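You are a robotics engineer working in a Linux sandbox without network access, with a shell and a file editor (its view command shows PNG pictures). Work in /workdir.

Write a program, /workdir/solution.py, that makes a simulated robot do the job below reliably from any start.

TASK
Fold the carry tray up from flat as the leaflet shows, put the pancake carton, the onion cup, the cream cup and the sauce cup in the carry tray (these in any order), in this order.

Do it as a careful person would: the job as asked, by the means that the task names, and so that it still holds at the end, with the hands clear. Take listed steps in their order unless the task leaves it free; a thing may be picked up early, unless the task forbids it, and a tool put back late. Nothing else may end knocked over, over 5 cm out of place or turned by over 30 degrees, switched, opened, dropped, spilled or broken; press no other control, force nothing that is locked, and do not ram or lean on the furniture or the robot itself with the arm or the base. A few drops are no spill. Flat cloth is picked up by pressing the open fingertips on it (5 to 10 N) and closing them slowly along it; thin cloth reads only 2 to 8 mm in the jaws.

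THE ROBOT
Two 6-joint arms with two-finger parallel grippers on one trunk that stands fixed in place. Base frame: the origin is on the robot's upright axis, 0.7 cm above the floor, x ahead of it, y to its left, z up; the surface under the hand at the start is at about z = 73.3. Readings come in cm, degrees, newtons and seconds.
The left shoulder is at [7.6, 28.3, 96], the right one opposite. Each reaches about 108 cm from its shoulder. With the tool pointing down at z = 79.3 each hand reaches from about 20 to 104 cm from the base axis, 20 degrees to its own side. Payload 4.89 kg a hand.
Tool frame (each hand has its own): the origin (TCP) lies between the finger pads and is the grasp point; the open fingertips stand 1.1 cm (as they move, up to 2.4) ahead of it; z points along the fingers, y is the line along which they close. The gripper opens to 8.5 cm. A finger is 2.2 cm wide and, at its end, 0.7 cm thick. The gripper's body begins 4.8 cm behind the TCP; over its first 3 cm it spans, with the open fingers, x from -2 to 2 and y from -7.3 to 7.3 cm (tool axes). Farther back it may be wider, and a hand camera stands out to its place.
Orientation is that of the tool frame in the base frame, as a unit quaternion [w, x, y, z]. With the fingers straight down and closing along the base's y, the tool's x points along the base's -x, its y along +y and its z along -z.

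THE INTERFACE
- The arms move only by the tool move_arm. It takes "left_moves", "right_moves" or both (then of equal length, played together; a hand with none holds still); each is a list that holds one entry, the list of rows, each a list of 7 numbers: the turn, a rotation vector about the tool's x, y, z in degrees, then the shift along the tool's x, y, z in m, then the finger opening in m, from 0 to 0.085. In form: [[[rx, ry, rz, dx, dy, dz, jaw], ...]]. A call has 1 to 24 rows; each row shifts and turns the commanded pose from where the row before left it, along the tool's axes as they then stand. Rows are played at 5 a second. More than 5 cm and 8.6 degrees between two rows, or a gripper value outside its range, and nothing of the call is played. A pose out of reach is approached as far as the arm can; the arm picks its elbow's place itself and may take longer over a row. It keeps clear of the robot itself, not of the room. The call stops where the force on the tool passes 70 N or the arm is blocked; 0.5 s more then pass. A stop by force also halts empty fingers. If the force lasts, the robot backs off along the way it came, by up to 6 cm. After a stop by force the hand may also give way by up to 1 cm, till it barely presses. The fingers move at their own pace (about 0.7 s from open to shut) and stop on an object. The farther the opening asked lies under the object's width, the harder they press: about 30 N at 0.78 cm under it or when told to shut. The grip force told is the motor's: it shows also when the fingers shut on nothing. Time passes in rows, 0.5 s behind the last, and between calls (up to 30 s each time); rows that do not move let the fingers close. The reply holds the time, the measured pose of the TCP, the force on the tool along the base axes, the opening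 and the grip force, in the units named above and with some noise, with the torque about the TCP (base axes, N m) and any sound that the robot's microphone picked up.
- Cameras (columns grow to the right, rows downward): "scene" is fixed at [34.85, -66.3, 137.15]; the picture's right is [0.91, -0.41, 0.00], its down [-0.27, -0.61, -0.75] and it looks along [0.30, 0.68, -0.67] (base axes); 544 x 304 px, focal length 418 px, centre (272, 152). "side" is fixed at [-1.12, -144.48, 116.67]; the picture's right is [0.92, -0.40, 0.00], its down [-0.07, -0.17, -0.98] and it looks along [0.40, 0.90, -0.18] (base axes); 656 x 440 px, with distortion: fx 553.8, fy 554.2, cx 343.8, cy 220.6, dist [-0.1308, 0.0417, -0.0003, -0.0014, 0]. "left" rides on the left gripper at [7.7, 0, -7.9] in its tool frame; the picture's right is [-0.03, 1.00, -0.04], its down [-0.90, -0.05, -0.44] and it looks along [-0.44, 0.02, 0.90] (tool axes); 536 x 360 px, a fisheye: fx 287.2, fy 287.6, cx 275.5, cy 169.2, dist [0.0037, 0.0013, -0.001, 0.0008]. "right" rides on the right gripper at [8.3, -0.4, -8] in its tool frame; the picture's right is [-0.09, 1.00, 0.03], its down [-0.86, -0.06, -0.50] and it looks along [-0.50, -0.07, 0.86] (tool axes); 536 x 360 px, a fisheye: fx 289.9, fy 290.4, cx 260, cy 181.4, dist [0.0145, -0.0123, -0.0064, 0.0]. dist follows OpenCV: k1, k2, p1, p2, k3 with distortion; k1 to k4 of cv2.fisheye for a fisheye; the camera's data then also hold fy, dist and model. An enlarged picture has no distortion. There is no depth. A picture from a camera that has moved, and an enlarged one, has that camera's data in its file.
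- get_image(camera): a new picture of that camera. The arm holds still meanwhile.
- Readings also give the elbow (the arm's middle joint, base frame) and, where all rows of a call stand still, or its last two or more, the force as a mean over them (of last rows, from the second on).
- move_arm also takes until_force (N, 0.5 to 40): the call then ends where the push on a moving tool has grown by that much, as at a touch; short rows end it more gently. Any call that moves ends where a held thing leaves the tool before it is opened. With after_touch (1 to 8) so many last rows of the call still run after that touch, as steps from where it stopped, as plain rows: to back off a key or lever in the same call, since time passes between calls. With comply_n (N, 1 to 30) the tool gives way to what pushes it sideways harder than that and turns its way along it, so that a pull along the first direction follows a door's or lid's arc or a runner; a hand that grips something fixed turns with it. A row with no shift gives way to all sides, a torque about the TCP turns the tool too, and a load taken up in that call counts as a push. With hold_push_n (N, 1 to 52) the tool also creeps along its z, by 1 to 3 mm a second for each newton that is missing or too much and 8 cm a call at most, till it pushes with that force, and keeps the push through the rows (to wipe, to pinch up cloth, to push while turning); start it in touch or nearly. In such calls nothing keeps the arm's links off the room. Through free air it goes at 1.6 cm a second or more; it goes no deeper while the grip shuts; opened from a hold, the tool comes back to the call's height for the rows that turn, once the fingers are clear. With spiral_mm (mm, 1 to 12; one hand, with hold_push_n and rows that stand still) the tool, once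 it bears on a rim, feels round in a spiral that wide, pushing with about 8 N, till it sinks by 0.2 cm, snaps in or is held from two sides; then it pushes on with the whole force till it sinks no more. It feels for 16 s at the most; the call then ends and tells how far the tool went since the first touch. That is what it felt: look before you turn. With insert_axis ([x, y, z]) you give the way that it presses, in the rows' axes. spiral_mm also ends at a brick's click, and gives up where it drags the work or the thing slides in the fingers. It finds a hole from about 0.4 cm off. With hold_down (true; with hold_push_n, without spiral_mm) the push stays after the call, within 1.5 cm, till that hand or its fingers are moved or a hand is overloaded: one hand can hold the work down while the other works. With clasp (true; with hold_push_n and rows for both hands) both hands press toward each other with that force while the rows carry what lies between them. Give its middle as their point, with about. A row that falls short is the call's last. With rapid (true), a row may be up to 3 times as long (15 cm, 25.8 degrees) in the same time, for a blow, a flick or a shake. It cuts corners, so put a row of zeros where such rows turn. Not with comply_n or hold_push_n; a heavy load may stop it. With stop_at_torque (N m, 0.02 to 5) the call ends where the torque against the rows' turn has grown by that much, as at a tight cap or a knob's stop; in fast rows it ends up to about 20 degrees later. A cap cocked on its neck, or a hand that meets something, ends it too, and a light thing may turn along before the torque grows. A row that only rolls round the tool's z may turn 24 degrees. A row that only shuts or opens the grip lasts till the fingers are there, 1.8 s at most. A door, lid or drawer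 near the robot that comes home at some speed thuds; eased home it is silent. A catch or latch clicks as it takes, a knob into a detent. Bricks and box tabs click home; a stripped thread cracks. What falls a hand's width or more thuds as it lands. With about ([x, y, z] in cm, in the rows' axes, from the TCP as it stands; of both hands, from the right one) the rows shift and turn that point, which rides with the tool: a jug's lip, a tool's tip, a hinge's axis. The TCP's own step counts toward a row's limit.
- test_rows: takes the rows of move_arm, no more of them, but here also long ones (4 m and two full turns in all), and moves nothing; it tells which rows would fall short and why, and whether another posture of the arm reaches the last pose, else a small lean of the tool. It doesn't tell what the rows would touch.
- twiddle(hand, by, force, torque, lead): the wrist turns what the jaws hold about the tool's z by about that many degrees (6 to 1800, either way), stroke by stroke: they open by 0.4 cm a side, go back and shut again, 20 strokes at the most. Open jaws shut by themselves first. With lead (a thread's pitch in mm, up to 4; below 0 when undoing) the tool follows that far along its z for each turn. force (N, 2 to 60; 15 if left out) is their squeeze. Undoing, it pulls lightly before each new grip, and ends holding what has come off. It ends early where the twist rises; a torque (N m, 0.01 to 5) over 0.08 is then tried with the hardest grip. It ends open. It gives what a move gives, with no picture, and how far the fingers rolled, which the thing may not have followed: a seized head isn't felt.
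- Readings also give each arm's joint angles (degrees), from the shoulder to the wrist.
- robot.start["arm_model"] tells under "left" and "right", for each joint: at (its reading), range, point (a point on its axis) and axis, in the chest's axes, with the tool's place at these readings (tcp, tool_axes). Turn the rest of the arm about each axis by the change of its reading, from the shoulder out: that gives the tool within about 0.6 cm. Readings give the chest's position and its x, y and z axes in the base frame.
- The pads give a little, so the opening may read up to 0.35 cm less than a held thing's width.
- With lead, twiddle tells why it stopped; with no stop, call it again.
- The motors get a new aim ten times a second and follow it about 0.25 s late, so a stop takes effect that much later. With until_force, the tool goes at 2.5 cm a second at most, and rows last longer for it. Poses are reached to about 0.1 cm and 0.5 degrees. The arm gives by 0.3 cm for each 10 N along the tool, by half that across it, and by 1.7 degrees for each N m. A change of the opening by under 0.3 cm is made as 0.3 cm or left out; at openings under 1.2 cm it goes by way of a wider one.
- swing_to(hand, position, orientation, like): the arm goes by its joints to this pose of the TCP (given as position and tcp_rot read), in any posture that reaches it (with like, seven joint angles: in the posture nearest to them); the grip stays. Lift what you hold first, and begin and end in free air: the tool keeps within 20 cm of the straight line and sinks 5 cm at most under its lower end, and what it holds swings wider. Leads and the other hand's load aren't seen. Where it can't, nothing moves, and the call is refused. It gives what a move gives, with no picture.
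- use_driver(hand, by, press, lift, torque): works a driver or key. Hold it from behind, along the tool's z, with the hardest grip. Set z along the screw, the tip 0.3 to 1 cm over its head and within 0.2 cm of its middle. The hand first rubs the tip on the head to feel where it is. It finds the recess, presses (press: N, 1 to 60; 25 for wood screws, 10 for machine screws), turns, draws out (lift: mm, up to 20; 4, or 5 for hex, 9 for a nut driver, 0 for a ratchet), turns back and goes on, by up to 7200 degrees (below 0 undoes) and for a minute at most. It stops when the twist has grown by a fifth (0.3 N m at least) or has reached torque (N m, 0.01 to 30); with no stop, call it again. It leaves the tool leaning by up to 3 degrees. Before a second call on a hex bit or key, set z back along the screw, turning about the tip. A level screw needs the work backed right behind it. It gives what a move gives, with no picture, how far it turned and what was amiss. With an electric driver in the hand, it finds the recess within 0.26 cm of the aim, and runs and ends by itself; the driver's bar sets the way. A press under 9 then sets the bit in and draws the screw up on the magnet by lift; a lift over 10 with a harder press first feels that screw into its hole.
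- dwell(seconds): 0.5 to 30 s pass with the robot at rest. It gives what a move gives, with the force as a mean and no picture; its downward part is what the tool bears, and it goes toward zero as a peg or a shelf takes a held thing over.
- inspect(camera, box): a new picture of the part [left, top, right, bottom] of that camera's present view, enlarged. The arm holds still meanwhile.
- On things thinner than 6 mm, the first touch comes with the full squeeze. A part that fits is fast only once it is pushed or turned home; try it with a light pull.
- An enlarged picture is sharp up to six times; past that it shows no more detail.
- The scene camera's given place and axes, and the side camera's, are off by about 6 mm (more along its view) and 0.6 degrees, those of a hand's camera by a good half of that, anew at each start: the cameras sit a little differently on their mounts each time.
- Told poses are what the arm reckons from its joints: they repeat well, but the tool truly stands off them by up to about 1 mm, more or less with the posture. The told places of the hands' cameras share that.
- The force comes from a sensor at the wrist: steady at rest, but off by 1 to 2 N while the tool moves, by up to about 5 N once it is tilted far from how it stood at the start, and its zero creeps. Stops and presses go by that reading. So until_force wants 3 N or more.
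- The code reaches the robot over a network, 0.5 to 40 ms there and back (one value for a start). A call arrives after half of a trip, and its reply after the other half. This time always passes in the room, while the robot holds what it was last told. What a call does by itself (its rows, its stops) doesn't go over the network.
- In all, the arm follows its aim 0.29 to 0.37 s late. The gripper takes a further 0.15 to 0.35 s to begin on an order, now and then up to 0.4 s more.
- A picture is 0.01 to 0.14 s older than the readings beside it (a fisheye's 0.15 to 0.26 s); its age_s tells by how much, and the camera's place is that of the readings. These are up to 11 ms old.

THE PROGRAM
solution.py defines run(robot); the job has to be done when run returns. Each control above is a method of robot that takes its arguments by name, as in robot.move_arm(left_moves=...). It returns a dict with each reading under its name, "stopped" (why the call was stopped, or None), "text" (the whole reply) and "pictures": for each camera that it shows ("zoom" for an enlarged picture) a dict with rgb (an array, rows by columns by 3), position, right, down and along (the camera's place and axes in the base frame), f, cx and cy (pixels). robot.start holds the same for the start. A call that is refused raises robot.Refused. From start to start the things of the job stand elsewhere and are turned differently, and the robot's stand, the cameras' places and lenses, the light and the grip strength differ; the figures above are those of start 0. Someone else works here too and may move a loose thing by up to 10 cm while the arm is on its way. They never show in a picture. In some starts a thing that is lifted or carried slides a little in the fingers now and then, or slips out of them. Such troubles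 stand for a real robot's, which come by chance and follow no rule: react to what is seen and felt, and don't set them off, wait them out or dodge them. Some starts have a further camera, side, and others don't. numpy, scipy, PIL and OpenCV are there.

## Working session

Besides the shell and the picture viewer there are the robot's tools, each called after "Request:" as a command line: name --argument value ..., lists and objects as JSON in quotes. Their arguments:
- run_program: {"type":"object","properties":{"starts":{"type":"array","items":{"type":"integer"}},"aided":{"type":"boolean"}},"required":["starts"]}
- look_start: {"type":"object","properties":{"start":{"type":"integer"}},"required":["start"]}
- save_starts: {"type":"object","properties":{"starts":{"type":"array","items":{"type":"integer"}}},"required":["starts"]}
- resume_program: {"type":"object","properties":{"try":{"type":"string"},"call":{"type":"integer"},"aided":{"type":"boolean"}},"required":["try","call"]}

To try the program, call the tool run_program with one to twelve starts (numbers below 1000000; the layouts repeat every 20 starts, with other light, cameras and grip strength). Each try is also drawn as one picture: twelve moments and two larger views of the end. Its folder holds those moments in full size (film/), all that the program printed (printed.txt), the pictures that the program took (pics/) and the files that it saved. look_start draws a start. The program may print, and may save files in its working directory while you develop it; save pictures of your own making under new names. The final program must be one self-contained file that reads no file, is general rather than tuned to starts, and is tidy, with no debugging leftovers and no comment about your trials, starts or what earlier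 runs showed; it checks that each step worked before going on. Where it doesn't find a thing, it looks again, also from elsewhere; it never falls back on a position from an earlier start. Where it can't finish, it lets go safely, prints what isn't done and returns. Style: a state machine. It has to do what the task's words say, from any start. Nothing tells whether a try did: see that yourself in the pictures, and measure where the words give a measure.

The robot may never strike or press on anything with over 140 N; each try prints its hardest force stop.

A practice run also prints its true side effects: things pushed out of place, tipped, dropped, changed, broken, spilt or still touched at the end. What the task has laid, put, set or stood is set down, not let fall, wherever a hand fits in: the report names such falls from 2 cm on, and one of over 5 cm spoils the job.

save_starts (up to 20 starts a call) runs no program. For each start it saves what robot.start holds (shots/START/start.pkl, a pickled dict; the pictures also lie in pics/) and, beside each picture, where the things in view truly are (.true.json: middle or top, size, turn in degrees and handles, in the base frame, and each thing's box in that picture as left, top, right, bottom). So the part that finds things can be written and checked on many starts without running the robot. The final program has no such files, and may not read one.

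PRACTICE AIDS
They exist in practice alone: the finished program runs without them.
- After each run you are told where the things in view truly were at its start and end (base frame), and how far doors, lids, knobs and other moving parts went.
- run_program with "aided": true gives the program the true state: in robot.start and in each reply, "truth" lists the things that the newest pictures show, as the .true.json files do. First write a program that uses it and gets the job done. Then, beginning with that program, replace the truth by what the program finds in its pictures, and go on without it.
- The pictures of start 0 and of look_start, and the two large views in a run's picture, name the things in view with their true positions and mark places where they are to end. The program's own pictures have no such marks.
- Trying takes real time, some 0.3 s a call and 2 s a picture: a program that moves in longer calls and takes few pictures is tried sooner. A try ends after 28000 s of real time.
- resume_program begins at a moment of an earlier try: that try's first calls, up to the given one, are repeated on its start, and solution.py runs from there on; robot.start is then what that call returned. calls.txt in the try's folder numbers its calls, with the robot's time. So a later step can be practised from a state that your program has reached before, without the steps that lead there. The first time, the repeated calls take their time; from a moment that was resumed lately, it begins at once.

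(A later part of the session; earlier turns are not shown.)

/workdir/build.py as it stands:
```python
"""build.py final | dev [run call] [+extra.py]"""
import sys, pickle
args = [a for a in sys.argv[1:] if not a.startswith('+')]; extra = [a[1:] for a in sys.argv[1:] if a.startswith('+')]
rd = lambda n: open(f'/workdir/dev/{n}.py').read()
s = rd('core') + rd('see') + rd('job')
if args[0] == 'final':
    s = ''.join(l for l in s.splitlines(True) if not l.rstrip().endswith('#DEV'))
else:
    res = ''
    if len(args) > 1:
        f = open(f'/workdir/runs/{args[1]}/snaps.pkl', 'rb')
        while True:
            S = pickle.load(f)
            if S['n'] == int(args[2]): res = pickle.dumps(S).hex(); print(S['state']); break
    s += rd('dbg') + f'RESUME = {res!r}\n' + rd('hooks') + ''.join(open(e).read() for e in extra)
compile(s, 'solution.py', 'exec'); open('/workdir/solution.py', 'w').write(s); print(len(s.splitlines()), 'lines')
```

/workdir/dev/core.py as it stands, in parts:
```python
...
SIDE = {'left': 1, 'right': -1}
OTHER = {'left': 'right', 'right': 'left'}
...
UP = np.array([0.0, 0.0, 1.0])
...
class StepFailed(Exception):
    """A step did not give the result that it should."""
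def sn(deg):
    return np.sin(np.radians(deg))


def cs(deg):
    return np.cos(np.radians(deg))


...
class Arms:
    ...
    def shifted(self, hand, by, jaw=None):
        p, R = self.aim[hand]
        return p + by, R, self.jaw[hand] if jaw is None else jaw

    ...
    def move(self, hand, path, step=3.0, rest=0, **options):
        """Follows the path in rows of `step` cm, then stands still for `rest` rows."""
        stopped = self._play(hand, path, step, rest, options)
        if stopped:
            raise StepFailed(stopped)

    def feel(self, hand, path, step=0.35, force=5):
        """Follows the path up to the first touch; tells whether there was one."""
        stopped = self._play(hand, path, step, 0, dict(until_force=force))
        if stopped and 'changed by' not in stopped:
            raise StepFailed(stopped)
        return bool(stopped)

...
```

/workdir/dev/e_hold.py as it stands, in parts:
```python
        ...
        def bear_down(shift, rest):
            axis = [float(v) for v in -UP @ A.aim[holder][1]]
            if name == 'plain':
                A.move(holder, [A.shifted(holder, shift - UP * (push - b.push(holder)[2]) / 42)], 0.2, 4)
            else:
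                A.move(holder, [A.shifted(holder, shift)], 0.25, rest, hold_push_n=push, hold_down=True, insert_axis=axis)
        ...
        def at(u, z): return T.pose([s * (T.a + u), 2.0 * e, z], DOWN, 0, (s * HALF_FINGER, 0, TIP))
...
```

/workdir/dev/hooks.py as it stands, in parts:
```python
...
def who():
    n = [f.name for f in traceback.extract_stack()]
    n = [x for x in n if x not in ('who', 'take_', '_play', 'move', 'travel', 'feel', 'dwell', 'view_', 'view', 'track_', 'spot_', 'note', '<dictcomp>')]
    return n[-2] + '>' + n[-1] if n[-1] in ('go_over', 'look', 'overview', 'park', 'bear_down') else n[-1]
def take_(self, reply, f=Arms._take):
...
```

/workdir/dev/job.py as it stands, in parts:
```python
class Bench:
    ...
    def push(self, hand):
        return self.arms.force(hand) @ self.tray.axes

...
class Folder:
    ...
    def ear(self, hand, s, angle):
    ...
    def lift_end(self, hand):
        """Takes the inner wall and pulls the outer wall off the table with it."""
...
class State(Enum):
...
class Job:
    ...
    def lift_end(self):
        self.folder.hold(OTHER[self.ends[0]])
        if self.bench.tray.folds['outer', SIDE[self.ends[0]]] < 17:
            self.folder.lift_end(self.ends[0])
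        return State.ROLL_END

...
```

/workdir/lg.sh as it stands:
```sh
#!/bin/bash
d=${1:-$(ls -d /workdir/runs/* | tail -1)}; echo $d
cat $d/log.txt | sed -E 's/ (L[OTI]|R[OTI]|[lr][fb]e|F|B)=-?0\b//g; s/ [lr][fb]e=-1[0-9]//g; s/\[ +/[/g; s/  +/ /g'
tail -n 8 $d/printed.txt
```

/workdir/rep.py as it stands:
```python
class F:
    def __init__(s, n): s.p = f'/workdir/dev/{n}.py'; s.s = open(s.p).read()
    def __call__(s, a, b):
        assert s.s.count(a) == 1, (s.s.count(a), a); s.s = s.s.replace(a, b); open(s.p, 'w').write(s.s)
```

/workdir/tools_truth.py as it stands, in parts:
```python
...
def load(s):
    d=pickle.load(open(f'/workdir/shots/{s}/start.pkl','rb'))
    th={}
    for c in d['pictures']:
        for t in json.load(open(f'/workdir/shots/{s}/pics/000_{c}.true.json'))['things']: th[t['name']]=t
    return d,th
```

Request:
run_program --starts '[10,6,19]' --aided true

```text
start 10: the program ran to its end; ended at 1203 s after 498 calls; force stops 0; side effects: the hand isn't clear of carry; picture: runs/033_start10/film.png
truly, at the start (base frame, cm): carry tray middle [56.5, 5.5, 73.9], turned -92.0 degrees; pancake carton middle [48.3, 36.7, 75.7], turned -96.0 degrees; carry tray inside top [56.9, 5.4, 74.1], turned -92.0 degrees; onion cup middle [60.6, 41.0, 75.5], turned -68.0 degrees; cream cup middle [51.0, -17.3, 75.5], turned -49.0 degrees; sauce cup middle [72.0, -15.9, 75.5], turned -72.0 degrees; carry tray right wall top middle [55.9, -9.7, 73.9], turned to 0.0 degrees (shut 90.0, open 0.0); carry tray left inner wall middle [57.2, 23.3, 73.9], turned to 0.0 degrees (shut 90.0, open 0.0); carry tray right outer wall middle [56.0, -7.0, 73.9], turned to 0.0 degrees (shut 90.0, open 0.0); carry tray right inner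 wall middle [55.8, -12.4, 73.9], turned to 0.0 degrees (shut 90.0, open 0.0); carry tray left wall top middle [57.1, 20.7, 73.9], turned to 0.0 degrees (shut 90.0, open 0.0); carry tray right front ear middle [45.8, -7.3, 73.9], turned to 0.0 degrees (shut 90.0, open 0.0); carry tray right back ear middle [66.1, -8.1, 73.9], turned to 0.0 degrees (shut 90.0, open 0.0); carry tray left outer wall middle [57.0, 17.9, 73.9], turned to 0.0 degrees (shut 90.0, open 0.0); carry tray left back ear middle [67.2, 18.2, 73.9], turned to 0.0 degrees (shut 90.0, open 0.0); carry tray left front ear middle [46.9, 19.1, 73.9], turned to 0.0 degrees (shut 90.0, open 0.0)
truly, at the end (base frame, cm): carry tray middle [57.8, 6.0, 73.9], turned -97.0 degrees; pancake carton middle [48.3, 36.7, 75.7], turned -96.0 degrees; carry tray inside top [58.2, 6.0, 74.1], turned -97.0 degrees; onion cup middle [60.6, 41.0, 75.5], turned -68.0 degrees; cream cup middle [51.0, -17.3, 75.5], turned -49.0 degrees; sauce cup middle [72.0, -15.9, 75.5], turned -72.0 degrees; carry tray back wall middle [68.0, 4.7, 73.9], turned to 0.0 degrees (shut 90.0, open 0.0); carry tray left outer wall middle [59.3, 18.4, 73.9], turned to 0.0 degrees (shut 90.0, open 0.0); carry tray left wall top middle [59.7, 21.1, 73.9], turned to -0.0 degrees (shut 90.0, open 0.0); carry tray front wall middle [47.6, 7.3, 73.9], turned to 0.0 degrees (shut 90.0, open 0.0); carry tray left back ear middle [69.5, 17.9, 73.9], turned to 0.0 degrees (shut 90.0, open 0.0); carry tray left inner wall middle [60.0, 23.8, 73.9], turned to -0.0 degrees (shut 90.0, open 0.0); carry tray left front ear middle [49.4, 20.4, 73.9], turned to 0.0 degrees (shut 90.0, open 0.0); carry tray right back ear middle [66.2, -8.3, 73.9], turned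 to 0.0 degrees (shut 90.0, open 0.0); carry tray right outer wall middle [56.2, -6.4, 73.9], turned to 0.0 degrees (shut 90.0, open 0.0); carry tray right wall top middle [55.9, -9.1, 73.9], turned to -0.0 degrees (shut 90.0, open 0.0)
truly, parts that move: carry tray right wall top turns from 90 (shut) to 0 (open) degrees: 0 at the start, 0 to 0 on the way, -0 at the end; carry tray left inner wall turns from 90 (shut) to 0 (open) degrees: 0 at the start, 0 to 0 on the way, -0 at the end; carry tray right outer wall turns from 90 (shut) to 0 (open) degrees: 0 at the start, 0 to 0 on the way, 0 at the end; carry tray right inner wall turns from 90 (shut) to 0 (open) degrees: 0 at the start, 0 to 0 on the way, -0 at the end; carry tray left wall top turns from 90 (shut) to 0 (open) degrees: 0 at the start, 0 to 0 on the way, -0 at the end; carry tray right front ear turns from 90 (shut) to 0 (open) degrees: 0 at the start, 0 to 0 on the way, 0 at the end; carry tray right back ear turns from 90 (shut) to 0 (open) degrees: 0 at the start, 0 to 0 on the way, 0 at the end; carry tray left outer wall turns from 90 (shut) to 0 (open) degrees: 0 at the start, 0 to 0 on the way, 0 at the end

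start 6: the program ran to its end; ended at 1202 s after 498 calls; force stops 0; side effects: the hand isn't clear of carry; picture: runs/033_start6/film.png
truly, at the start (base frame, cm): carry tray middle [52.5, 0.0, 74.4], turned -91.0 degrees; pancake carton middle [45.8, 33.5, 76.3], turned 147.0 degrees; carry tray inside top [52.9, 0.0, 74.6], turned -91.0 degrees; onion cup middle [57.8, 34.6, 75.9], turned -116.0 degrees; cream cup middle [45.4, -27.5, 75.9], turned -41.0 degrees; sauce cup middle [64.7, -25.7, 75.9], turned -94.0 degrees; carry tray right inner wall middle [52.2, -17.4, 74.4], turned to 0.0 degrees (shut 90.0, open 0.0); carry tray right wall top middle [52.2, -14.6, 74.4], turned to 0.0 degrees (shut 90.0, open 0.0); carry tray right back ear middle [62.4, -12.6, 74.4], turned to 0.0 degrees (shut 90.0, open 0.0); carry tray right outer wall middle [52.3, -11.8, 74.4], turned to 0.0 degrees (shut 90.0, open 0.0); carry tray right front ear middle [42.1, -12.2, 74.4], turned to 0.0 degrees (shut 90.0, open 0.0); carry tray back wall middle [62.8, -0.1, 74.4], turned to 0.0 degrees (shut 90.0, open 0.0); carry tray left inner wall middle [52.8, 17.4, 74.4], turned to 0.0 degrees (shut 90.0, open 0.0); carry tray left wall top middle [52.7, 14.7, 74.4], turned to 0.0 degrees (shut 90.0, open 0.0); carry tray front wall middle [42.2, 0.2, 74.4], turned to 0.0 degrees (shut 90.0, open 0.0); carry tray left back ear middle [62.9, 12.3, 74.4], turned to 0.0 degrees (shut 90.0, open 0.0)
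truly, at the end (base frame, cm): carry tray middle [54.0, 0.8, 74.4], turned -96.0 degrees; pancake carton middle [45.8, 33.5, 76.3], turned 147.0 degrees; carry tray inside top [54.4, 0.7, 74.6], turned -96.0 degrees; onion cup middle [57.8, 34.6, 75.9], turned -116.0 degrees; cream cup middle [45.4, -27.5, 75.9], turned -41.0 degrees; sauce cup middle [64.7, -25.7, 75.9], turned -94.0 degrees; carry tray back wall middle [64.2, -0.3, 74.4], turned to 0.0 degrees (shut 90.0, open 0.0); carry tray left outer wall middle [55.1, 12.5, 74.4], turned to 0.0 degrees (shut 90.0, open 0.0); carry tray left wall top middle [55.4, 15.3, 74.4], turned to -0.0 degrees (shut 90.0, open 0.0); carry tray front wall middle [43.7, 1.8, 74.4], turned to 0.0 degrees (shut 90.0, open 0.0); carry tray left back ear middle [65.3, 12.1, 74.4], turned to 0.0 degrees (shut 90.0, open 0.0); carry tray left inner wall middle [55.7, 18.1, 74.4], turned to -0.0 degrees (shut 90.0, open 0.0); carry tray left front ear middle [45.1, 14.2, 74.4], turned to 0.0 degrees (shut 90.0, open 0.0); carry tray right back ear middle [62.8, -12.7, 74.4], turned to 0.0 degrees (shut 90.0, open 0.0); carry tray right outer wall middle [52.8, -11.0, 74.4], turned to 0.0 degrees (shut 90.0, open 0.0); carry tray right wall top middle [52.5, -13.8, 74.4], turned to -0.0 degrees (shut 90.0, open 0.0)
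truly, parts that move: carry tray right inner wall turns from 90 (shut) to 0 (open) degrees: 0 at the start, 0 to 0 on the way, -0 at the end; carry tray right wall top turns from 90 (shut) to 0 (open) degrees: 0 at the start, 0 to 0 on the way, -0 at the end; carry tray right back ear turns from 90 (shut) to 0 (open) degrees: 0 at the start, 0 to 0 on the way, 0 at the end; carry tray right outer wall turns from 90 (shut) to 0 (open) degrees: 0 at the start, 0 to 0.1 on the way, 0 at the end; carry tray right front ear turns from 90 (shut) to 0 (open) degrees: 0 at the start, 0 to 0 on the way, 0 at the end; carry tray back wall turns from 90 (shut) to 0 (open) degrees: 0 at the start, 0 to 14.4 on the way, 0 at the end; carry tray left inner wall turns from 90 (shut) to 0 (open) degrees: 0 at the start, 0 to 0 on the way, -0 at the end; carry tray left wall top turns from 90 (shut) to 0 (open) degrees: 0 at the start, 0 to 0 on the way, -0 at the end

start 19: the program ran to its end; ended at 1202 s after 498 calls; force stops 0; side effects: the hand isn't clear of carry; picture: runs/033_start19/film.png
truly, at the start (base frame, cm): carry tray middle [48.6, -8.5, 74.1], turned 91.0 degrees; pancake carton middle [44.3, 30.7, 75.8], turned -107.0 degrees; carry tray inside top [48.2, -8.5, 74.3], turned 91.0 degrees; onion cup middle [54.9, 30.3, 75.6], turned -60.0 degrees; cream cup middle [49.6, -33.6, 75.6], turned -95.0 degrees; sauce cup middle [59.0, -29.8, 75.6], turned -111.0 degrees; carry tray left front ear middle [58.6, -21.3, 74.1], turned to 0.0 degrees (shut 90.0, open 0.0); carry tray left inner wall middle [48.9, -26.5, 74.1], turned to 0.0 degrees (shut 90.0, open 0.0); carry tray left wall top middle [48.9, -23.8, 74.1], turned to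 0.0 degrees (shut 90.0, open 0.0); carry tray left outer wall middle [48.8, -21.0, 74.1], turned to 0.0 degrees (shut 90.0, open 0.0); carry tray right inner wall middle [48.4, 9.5, 74.1], turned to 0.0 degrees (shut 90.0, open 0.0); carry tray front wall middle [58.5, -8.4, 74.1], turned to 0.0 degrees (shut 90.0, open 0.0); carry tray right wall top middle [48.4, 6.7, 74.1], turned to 0.0 degrees (shut 90.0, open 0.0); carry tray right front ear middle [58.2, 4.6, 74.1], turned to 0.0 degrees (shut 90.0, open 0.0); carry tray right outer wall middle [48.4, 3.9, 74.1], turned to 0.0 degrees (shut 90.0, open 0.0); carry tray left back ear middle [39.0, -21.6, 74.1], turned to 0.0 degrees (shut 90.0, open 0.0)
truly, at the end (base frame, cm): carry tray middle [51.5, -6.4, 74.1], turned 88.0 degrees; pancake carton middle [44.3, 30.7, 75.8], turned -107.0 degrees; carry tray inside top [51.1, -6.3, 74.3], turned 88.0 degrees; onion cup middle [54.9, 30.3, 75.6], turned -60.0 degrees; cream cup middle [49.6, -33.6, 75.6], turned -95.0 degrees; sauce cup middle [59.0, -29.8, 75.6], turned -111.0 degrees; carry tray front wall middle [61.4, -6.7, 74.7], turned to 14.0 degrees (shut 90.0, open 0.0); carry tray right outer wall middle [52.0, 6.1, 74.1], turned to 0.0 degrees (shut 90.0, open 0.0); carry tray right wall top middle [52.1, 8.9, 74.1], turned to -0.0 degrees (shut 90.0, open 0.0); carry tray back wall middle [41.6, -6.0, 74.1], turned to 0.0 degrees (shut 90.0, open 0.0); leaflet middle [78.3, -3.1, 87.2], turned -76.0 degrees; carry tray right front ear middle [61.7, 6.3, 74.7], turned to -0.0 degrees (shut 90.0, open 0.0); carry tray right back ear middle [42.2, 6.9, 74.1], turned to 0.0 degrees (shut 90.0, open 0.0); carry tray right inner wall middle [52.2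, 11.6, 74.1], turned to -0.0 degrees (shut 90.0, open 0.0); carry tray left front ear middle [60.8, -19.6, 74.7], turned to -0.0 degrees (shut 90.0, open 0.0); carry tray left outer wall middle [51.1, -18.8, 74.1], turned to 0.0 degrees (shut 90.0, open 0.0)
truly, parts that move: carry tray left front ear turns from 90 (shut) to 0 (open) degrees: 0 at the start, 0 to 0 on the way, -0 at the end; carry tray left inner wall turns from 90 (shut) to 0 (open) degrees: 0 at the start, 0 to 0 on the way, -0 at the end; carry tray left wall top turns from 90 (shut) to 0 (open) degrees: 0 at the start, 0 to 0 on the way, -0 at the end; carry tray left outer wall turns from 90 (shut) to 0 (open) degrees: 0 at the start, 0 to 0 on the way, 0 at the end; carry tray right inner wall turns from 90 (shut) to 0 (open) degrees: 0 at the start, 0 to 0 on the way, -0 at the end; carry tray front wall turns from 90 (shut) to 0 (open) degrees: 0 at the start, 0 to 30.3 on the way, 14 at the end; carry tray right wall top turns from 90 (shut) to 0 (open) degrees: 0 at the start, 0 to 0 on the way, -0 at the end; carry tray right front ear turns from 90 (shut) to 0 (open) degrees: 0 at the start, 0 to 0 on the way, -0 at the end
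```

```bash
cd /workdir && grep STOP runs/033*/res.txt | sed -E 's/runs.033_//; s/res.txt//; s/ +/ /g'; sed -E 's/ +/ /g' runs/033_start10/res.txt | head -n 9
```

```text
0 slow 9.4 [-10.36 0.88 48.75] [22.02 2.47 -0.8 ] [-11.23 0.66 49.5 ] 13.7
1 plain 8.4 [-11.25 -0.63 44.07] [23.51 2.77 -0.8 ] [-12.38 -0.81 45. ] 14.2
2 nolift 8.6 [-9.99 1.18 46.47] [20.64 1.63 3.29] [-10.57 1.22 46.9 ] -0.0
3 slow 10.1 [-11.08 1.03 48.81] [21.24 4.06 -0.4 ] [-11.76 0.97 49.2 ] 13.8
4 plain 9.6 [-11.1 -0.7 43.82] [20.92 4.31 -0.4 ] [-12.19 -0.59 44.4 ] 13.9
5 nolift 9.4 [-11.36 0.97 48.5 ] [23.17 3.38 2.27] [-12.09 0.92 49.02] -0.0
6 slow 8.5 [-11. 1.06 46.01] [21.6 2.51 -0.4 ] [-11.76 0.9 46.8 ] 14.6
7 plain 9.6 [-11.97 -0.59 43.87] [21.68 4.58 -0.6 ] [-12.88 -0.8 44.5 ] 13.8
8 nolift 9.3 [-11.77 0.81 48.65] [21.06 1.61 3.87] [-12.2 0.86 48.94] -0.0
```

```bash
cd /workdir && ./lg.sh runs/030_start1 | grep -B6 -E "FAILED.*(70|124) N" | cut -c1-170 | head -n 20; echo; ./lg.sh runs/030_start12 | grep -E " (lift_end|roll_end|press|fold_over|ear) " | cut -c1-130 | sed -n '5,9p;13,32p'
```

```text
168 r #59 fold_over [-4.69 -5.51 2.56] F [-7.2 -2.9 7. ] lfe=-25 rfe=-25 
170 r #60 long_wall [-10.48 -5.49 3.94] F [0.2 -0.4 0.3] F=86 
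 SEE v11 long_wall>look q0.98 err [0.05 0.14 0. ] 0.6 F=86/86/-11/-11
== STATE ears call 62
 SEE v12 ears>look q0.98 err [0.05 0.14 0. ] 0.6 
184 r #66 ear [4.26 -12.36 1.6 ] F [0.7 -1.4 0.3] B=88 rbe=67 T=(50.9, 24.9, -83.0) stopped in row 9 (left hand): the force on the tool passed its limit a
!! FAILED ears stopped in row 9 (left hand): the force on the tool passed its limit at 70 N (the readings are from after the stop); the commanded pose is now the measured
--
516 r #194 crease [0. -22.4 3.61] F [0.1 0.1 0.5] RO=1 RT=1 RI=54 
 SEE v32 crease>look q1.00 err [0.03 0.06 0. ] -0.2 RI=57/54
== STATE lift_end call 196
525 r #198 lift_end [0.03 -16.85 3.31] F [0.9 -0.9 -0.1] w 0.28 28.2 RT=3 RI=65 
530 r #199 lift_end [0.02 -12.46 8.28] F [-0.2 -26.3 1.1] w 0.68 33.3 rbe=47 RO=9 RT=54 RI=54 T=(50.8, 25.3, -83.0) 
532 r #200 lift_end [-0.01 -13.35 7.44] F [0.4 -3.7 -2.5] w 7.72 0.1 rbe=42 T=(50.7, 25.1, -84.0) stopped in row 1 (left hand): the force on the tool passed its limit a
!! FAILED lift_end stopped in row 1 (left hand): the force on the tool passed its limit at 124 N (the readings are from after the stop); the commanded pose is now the mea

134 r #48 fold_over [-4.72 -5.45 2.62] F [-9.5 -3.1 7.9] F=142 
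144 r #49 fold_over [-4.64 -5.46 2.55] F [-7.5 -2.7 6.1] lfe=-20 rfe=-20 
162 r #56 ear [3.41 -6.26 1.57] F [0.3 -1.2 -0. ] rbe=144 
168 r #57 ear [3.41 -6.26 1.58] F [0.3 -1. 0.1] B=84 
170 r #58 ear [4.63 -12.18 1.66] F [-1. 0.2 -0.5] B=82 rbe=85 
223 l #77 ear [3.4 6.26 1.59] F [0. 0.8 0.7] B=84 lbe=142 T=(49.7, 13.6, -90.0) 
230 l #78 ear [3.4 6.27 1.59] F [-0.1 0.9 0.8] 
232 l #79 ear [4.6 12.19 1.59] F [-0.1 -0.3 0.4] lbe=83 
239 l #81 ear [-3.43 6.29 1.59] F [0.7 0.4 0.8] F=84 lfe=143 
246 l #82 ear [-3.43 6.29 1.6 ] F [0.8 0.3 0.8] B=82 
248 l #83 ear [-4.61 12.17 1.54] F [0.5 -0.1 0.4] F=82 lfe=84 
275 l #93 fold_over [0.04 15.05 3.78] F [-0.5 3.6 1.1] LO=8 LT=13 LI=83 
277 l #94 fold_over [0. 14.63 3.64] F [-0.7 3.5 0.8] LI=93 
280 l #95 fold_over [0. 14.63 3.64] F [-0.3 3.4 0.6] 
== STATE lift_end call 98
292 l #100 lift_end [0.01 15.68 3.09] F [-0.6 -0.7 -0.6] w 0.3 20.8 LT=3 LI=64 
296 l #101 lift_end [0.03 10.74 7.88] F [0.7 -0.5 -1. ] w 0.3 21.3 LO=58 LI=50 
298 l #102 lift_end [0.02 10.64 7.98] F [0.7 -0.6 1.1] w 8.51 0.1 LO=26 LT=1 LI=52 
301 l #103 lift_end [0.06 15.93 11.44] F [-0.1 -0.1 0.3] w 8.51 0.0 
== STATE roll_end call 105
314 l #107 roll_end [4.29 10.84 3.68] F [0.6 2. 1.2] lfe=88 lbe=88 LO=84 
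320 l #108 roll_end [4.28 10.84 3.67] F [0.4 1.7 1. ] 
325 l #109 roll_end [4.31 5.83 6.43] F [0.6 0.9 2. ] LO=86 LT=7 LI=81 
328 l #110 roll_end [4.28 8.42 6.1 ] F [-0.3 -0.6 2. ] w 5.24 0.2 LO=79 LI=87 
331 l #111 roll_end [4.27 8.84 2.95] F [0.5 -9.2 4. ] w 5.4 3.9 F=84 B=84 LO=86 LT=9 LI=126 
```

```bash
cd /workdir && python3 - <<'E'
from rep import F
r=F('job')
r('''        self.holder = None

    def hold(self, hand, across=True):
        """Presses the floor down, unless this hand does so already, and looks with the other."""
        bench, tray, e = self.bench, self.tray, SIDE[hand]
        if self.holder == hand:
            return
''','''        self.holder = None
        self.swept = set()  # the ears that have been pushed all the way in

    def hold(self, hand, across=True):
        """Presses the floor down with this hand; after setting it on anew, looks with the other."""
        bench, tray, e = self.bench, self.tray, SIDE[hand]
        if self.holder == hand:
            self.brace()
            return
''')
r('''        self.bear_down(0, 10)
        self.brace([0, -3 * e * across, 0])
''','''        self.brace()
''')
r('''    def bear_down(self, shift, rest):
        arms, hand = self.arms, self.holder
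        axis = [float(v) for v in -UP @ arms.aim[hand][1]]
        arms.move(hand, [arms.shifted(hand, shift)], 0.25, rest, hold_push_n=48, hold_down=True, insert_axis=axis)

    def brace(self, force):
        """Makes the holding hand push the tray sideways with this force."""
        self.bear_down((self.arms.force(self.holder) + self.tray.axes @ force) * [1, 1, 0] / 33, 6)
''','''    def brace(self, x=0, y=0, down=30):
        """Makes the holding hand push the tray with these forces, so that it does not skid under the other's work."""
        arms, hand = self.arms, self.holder
        for _ in range(2):
            missing = self.bench.push(hand) + [x, y, -down]
            level = abs(missing[2]) < 10
            shift = self.tray.axes @ (missing * [1, 1, 0] / 33)
            axis = [float(v) for v in -UP @ arms.aim[hand][1]]
            arms.move(hand, [arms.shifted(hand, level * shift)], 0.25, 6 if level else 10,
                      hold_push_n=down, hold_down=True, insert_axis=axis)
            if level:
                return
''')
r('''        radius -= missing / (27 - 7 * pull)
        z -= 0.01 * missing * pull
        arc = [(radius + np.interp(t, [24, 48], [0, 0.15 * (1 - pull)]), t) for t in range(8, 57, 8)]
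        arms.move(hand, [at(radius, z)] * 2 + [at(r * cs(t), r * sn(t)) for r, t in arc], rest=1)
''','''        load = [(radius - k * missing / (27 - 7 * pull), z - k * 0.01 * missing * pull) for k in (0.35, 0.7, 1, 1)]
        arc = [(load[-1][0] + np.interp(t, [24, 48], [0, 0.15 * (1 - pull)]), t)
               for t in (1, 4, 7, 11, *range(16, 57, 8))]
        arms.move(hand, [at(*each) for each in load] + [at(r * cs(t), r * sn(t)) for r, t in arc], rest=1)
''')
r('''def at(u, z, y=-e):''','''def at(u, z, y=-2 * e):''')
r('''self.brace([11 * s, 0, 0])''','''self.brace(x=11 * s, down=46)''')
r('''self.brace([5 * s, 0, 0])''','''self.brace(x=5 * s, down=42)''')
r('''            angles = {s: tray.folds['ear', s, e] for s in (1, -1) if tray.folds['ear', s, e] < 55}
''','''            angles = {s: tray.folds['ear', s, e] for s in (1, -1)}
            angles = {s: angle for s, angle in angles.items() if angle < 55 or (s, e) not in self.swept}
''')
r('''                self.ear(hand, s, angle)
''','''                self.ear(hand, s, angle)
                self.swept.add((s, e))
''')
r('''        for force in (15, 17, 19, 21):
''','''        self.brace(y=6 * e, down=42)
        for force in (15, 17, 19, 21):
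''')
r('''        """Takes the inner wall and pulls the outer wall off the table with it."""''','''        """Takes the inner wall and pulls the outer wall off the table with it; tells whether its way was free."""''')
r('''        arms.move(hand, [at(t, 68 - t * 0.27, 0) for t in range(10, 61, 10)], 0.6, rest=2)
''','''        jammed = arms.feel(hand, [at(t, 68 - t * 0.27, 0) for t in range(10, 61, 10)], 0.5, force=12)
''')
r('''        if tray.folds['outer', e] < 17:
            raise StepFailed('an end wall does not rise')
''','''        if jammed:
            self.swept -= {(1, e), (-1, e)}
        elif tray.folds['outer', e] < 17:
            raise StepFailed('an end wall does not rise')
        return not jammed
''')
r('''        self.folder.hold(OTHER[self.ends[0]])
        if self.bench.tray.folds['outer', SIDE[self.ends[0]]] < 17:
            self.folder.lift_end(self.ends[0])
        return State.ROLL_END
''','''        hand = self.ends[0]
        self.folder.hold(OTHER[hand])
        if self.bench.tray.folds['outer', SIDE[hand]] >= 17 or self.folder.lift_end(hand):
            return State.ROLL_END
        self.ear_ends.append(hand)
        raise StepFailed('an ear is in the way of an end wall')
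''')
r('''                state = {State.STOW: State.FETCH, State.CHECK: State.FETCH}.get(state, state)
''','''                state = self.retry(state)
''')
r('''    def undone(self):''','''    def retry(self, state):
        """The state from which a failed one is taken up again."""
        if state in (State.STOW, State.CHECK):
            return State.FETCH
        return State.EARS if state is State.LIFT_END and self.ear_ends else state

    def undone(self):''')
E
sed -i "s/'park', 'bear_down')/'park', 'brace')/" dev/hooks.py; python3 build.py dev
```

```text
1291 lines
```

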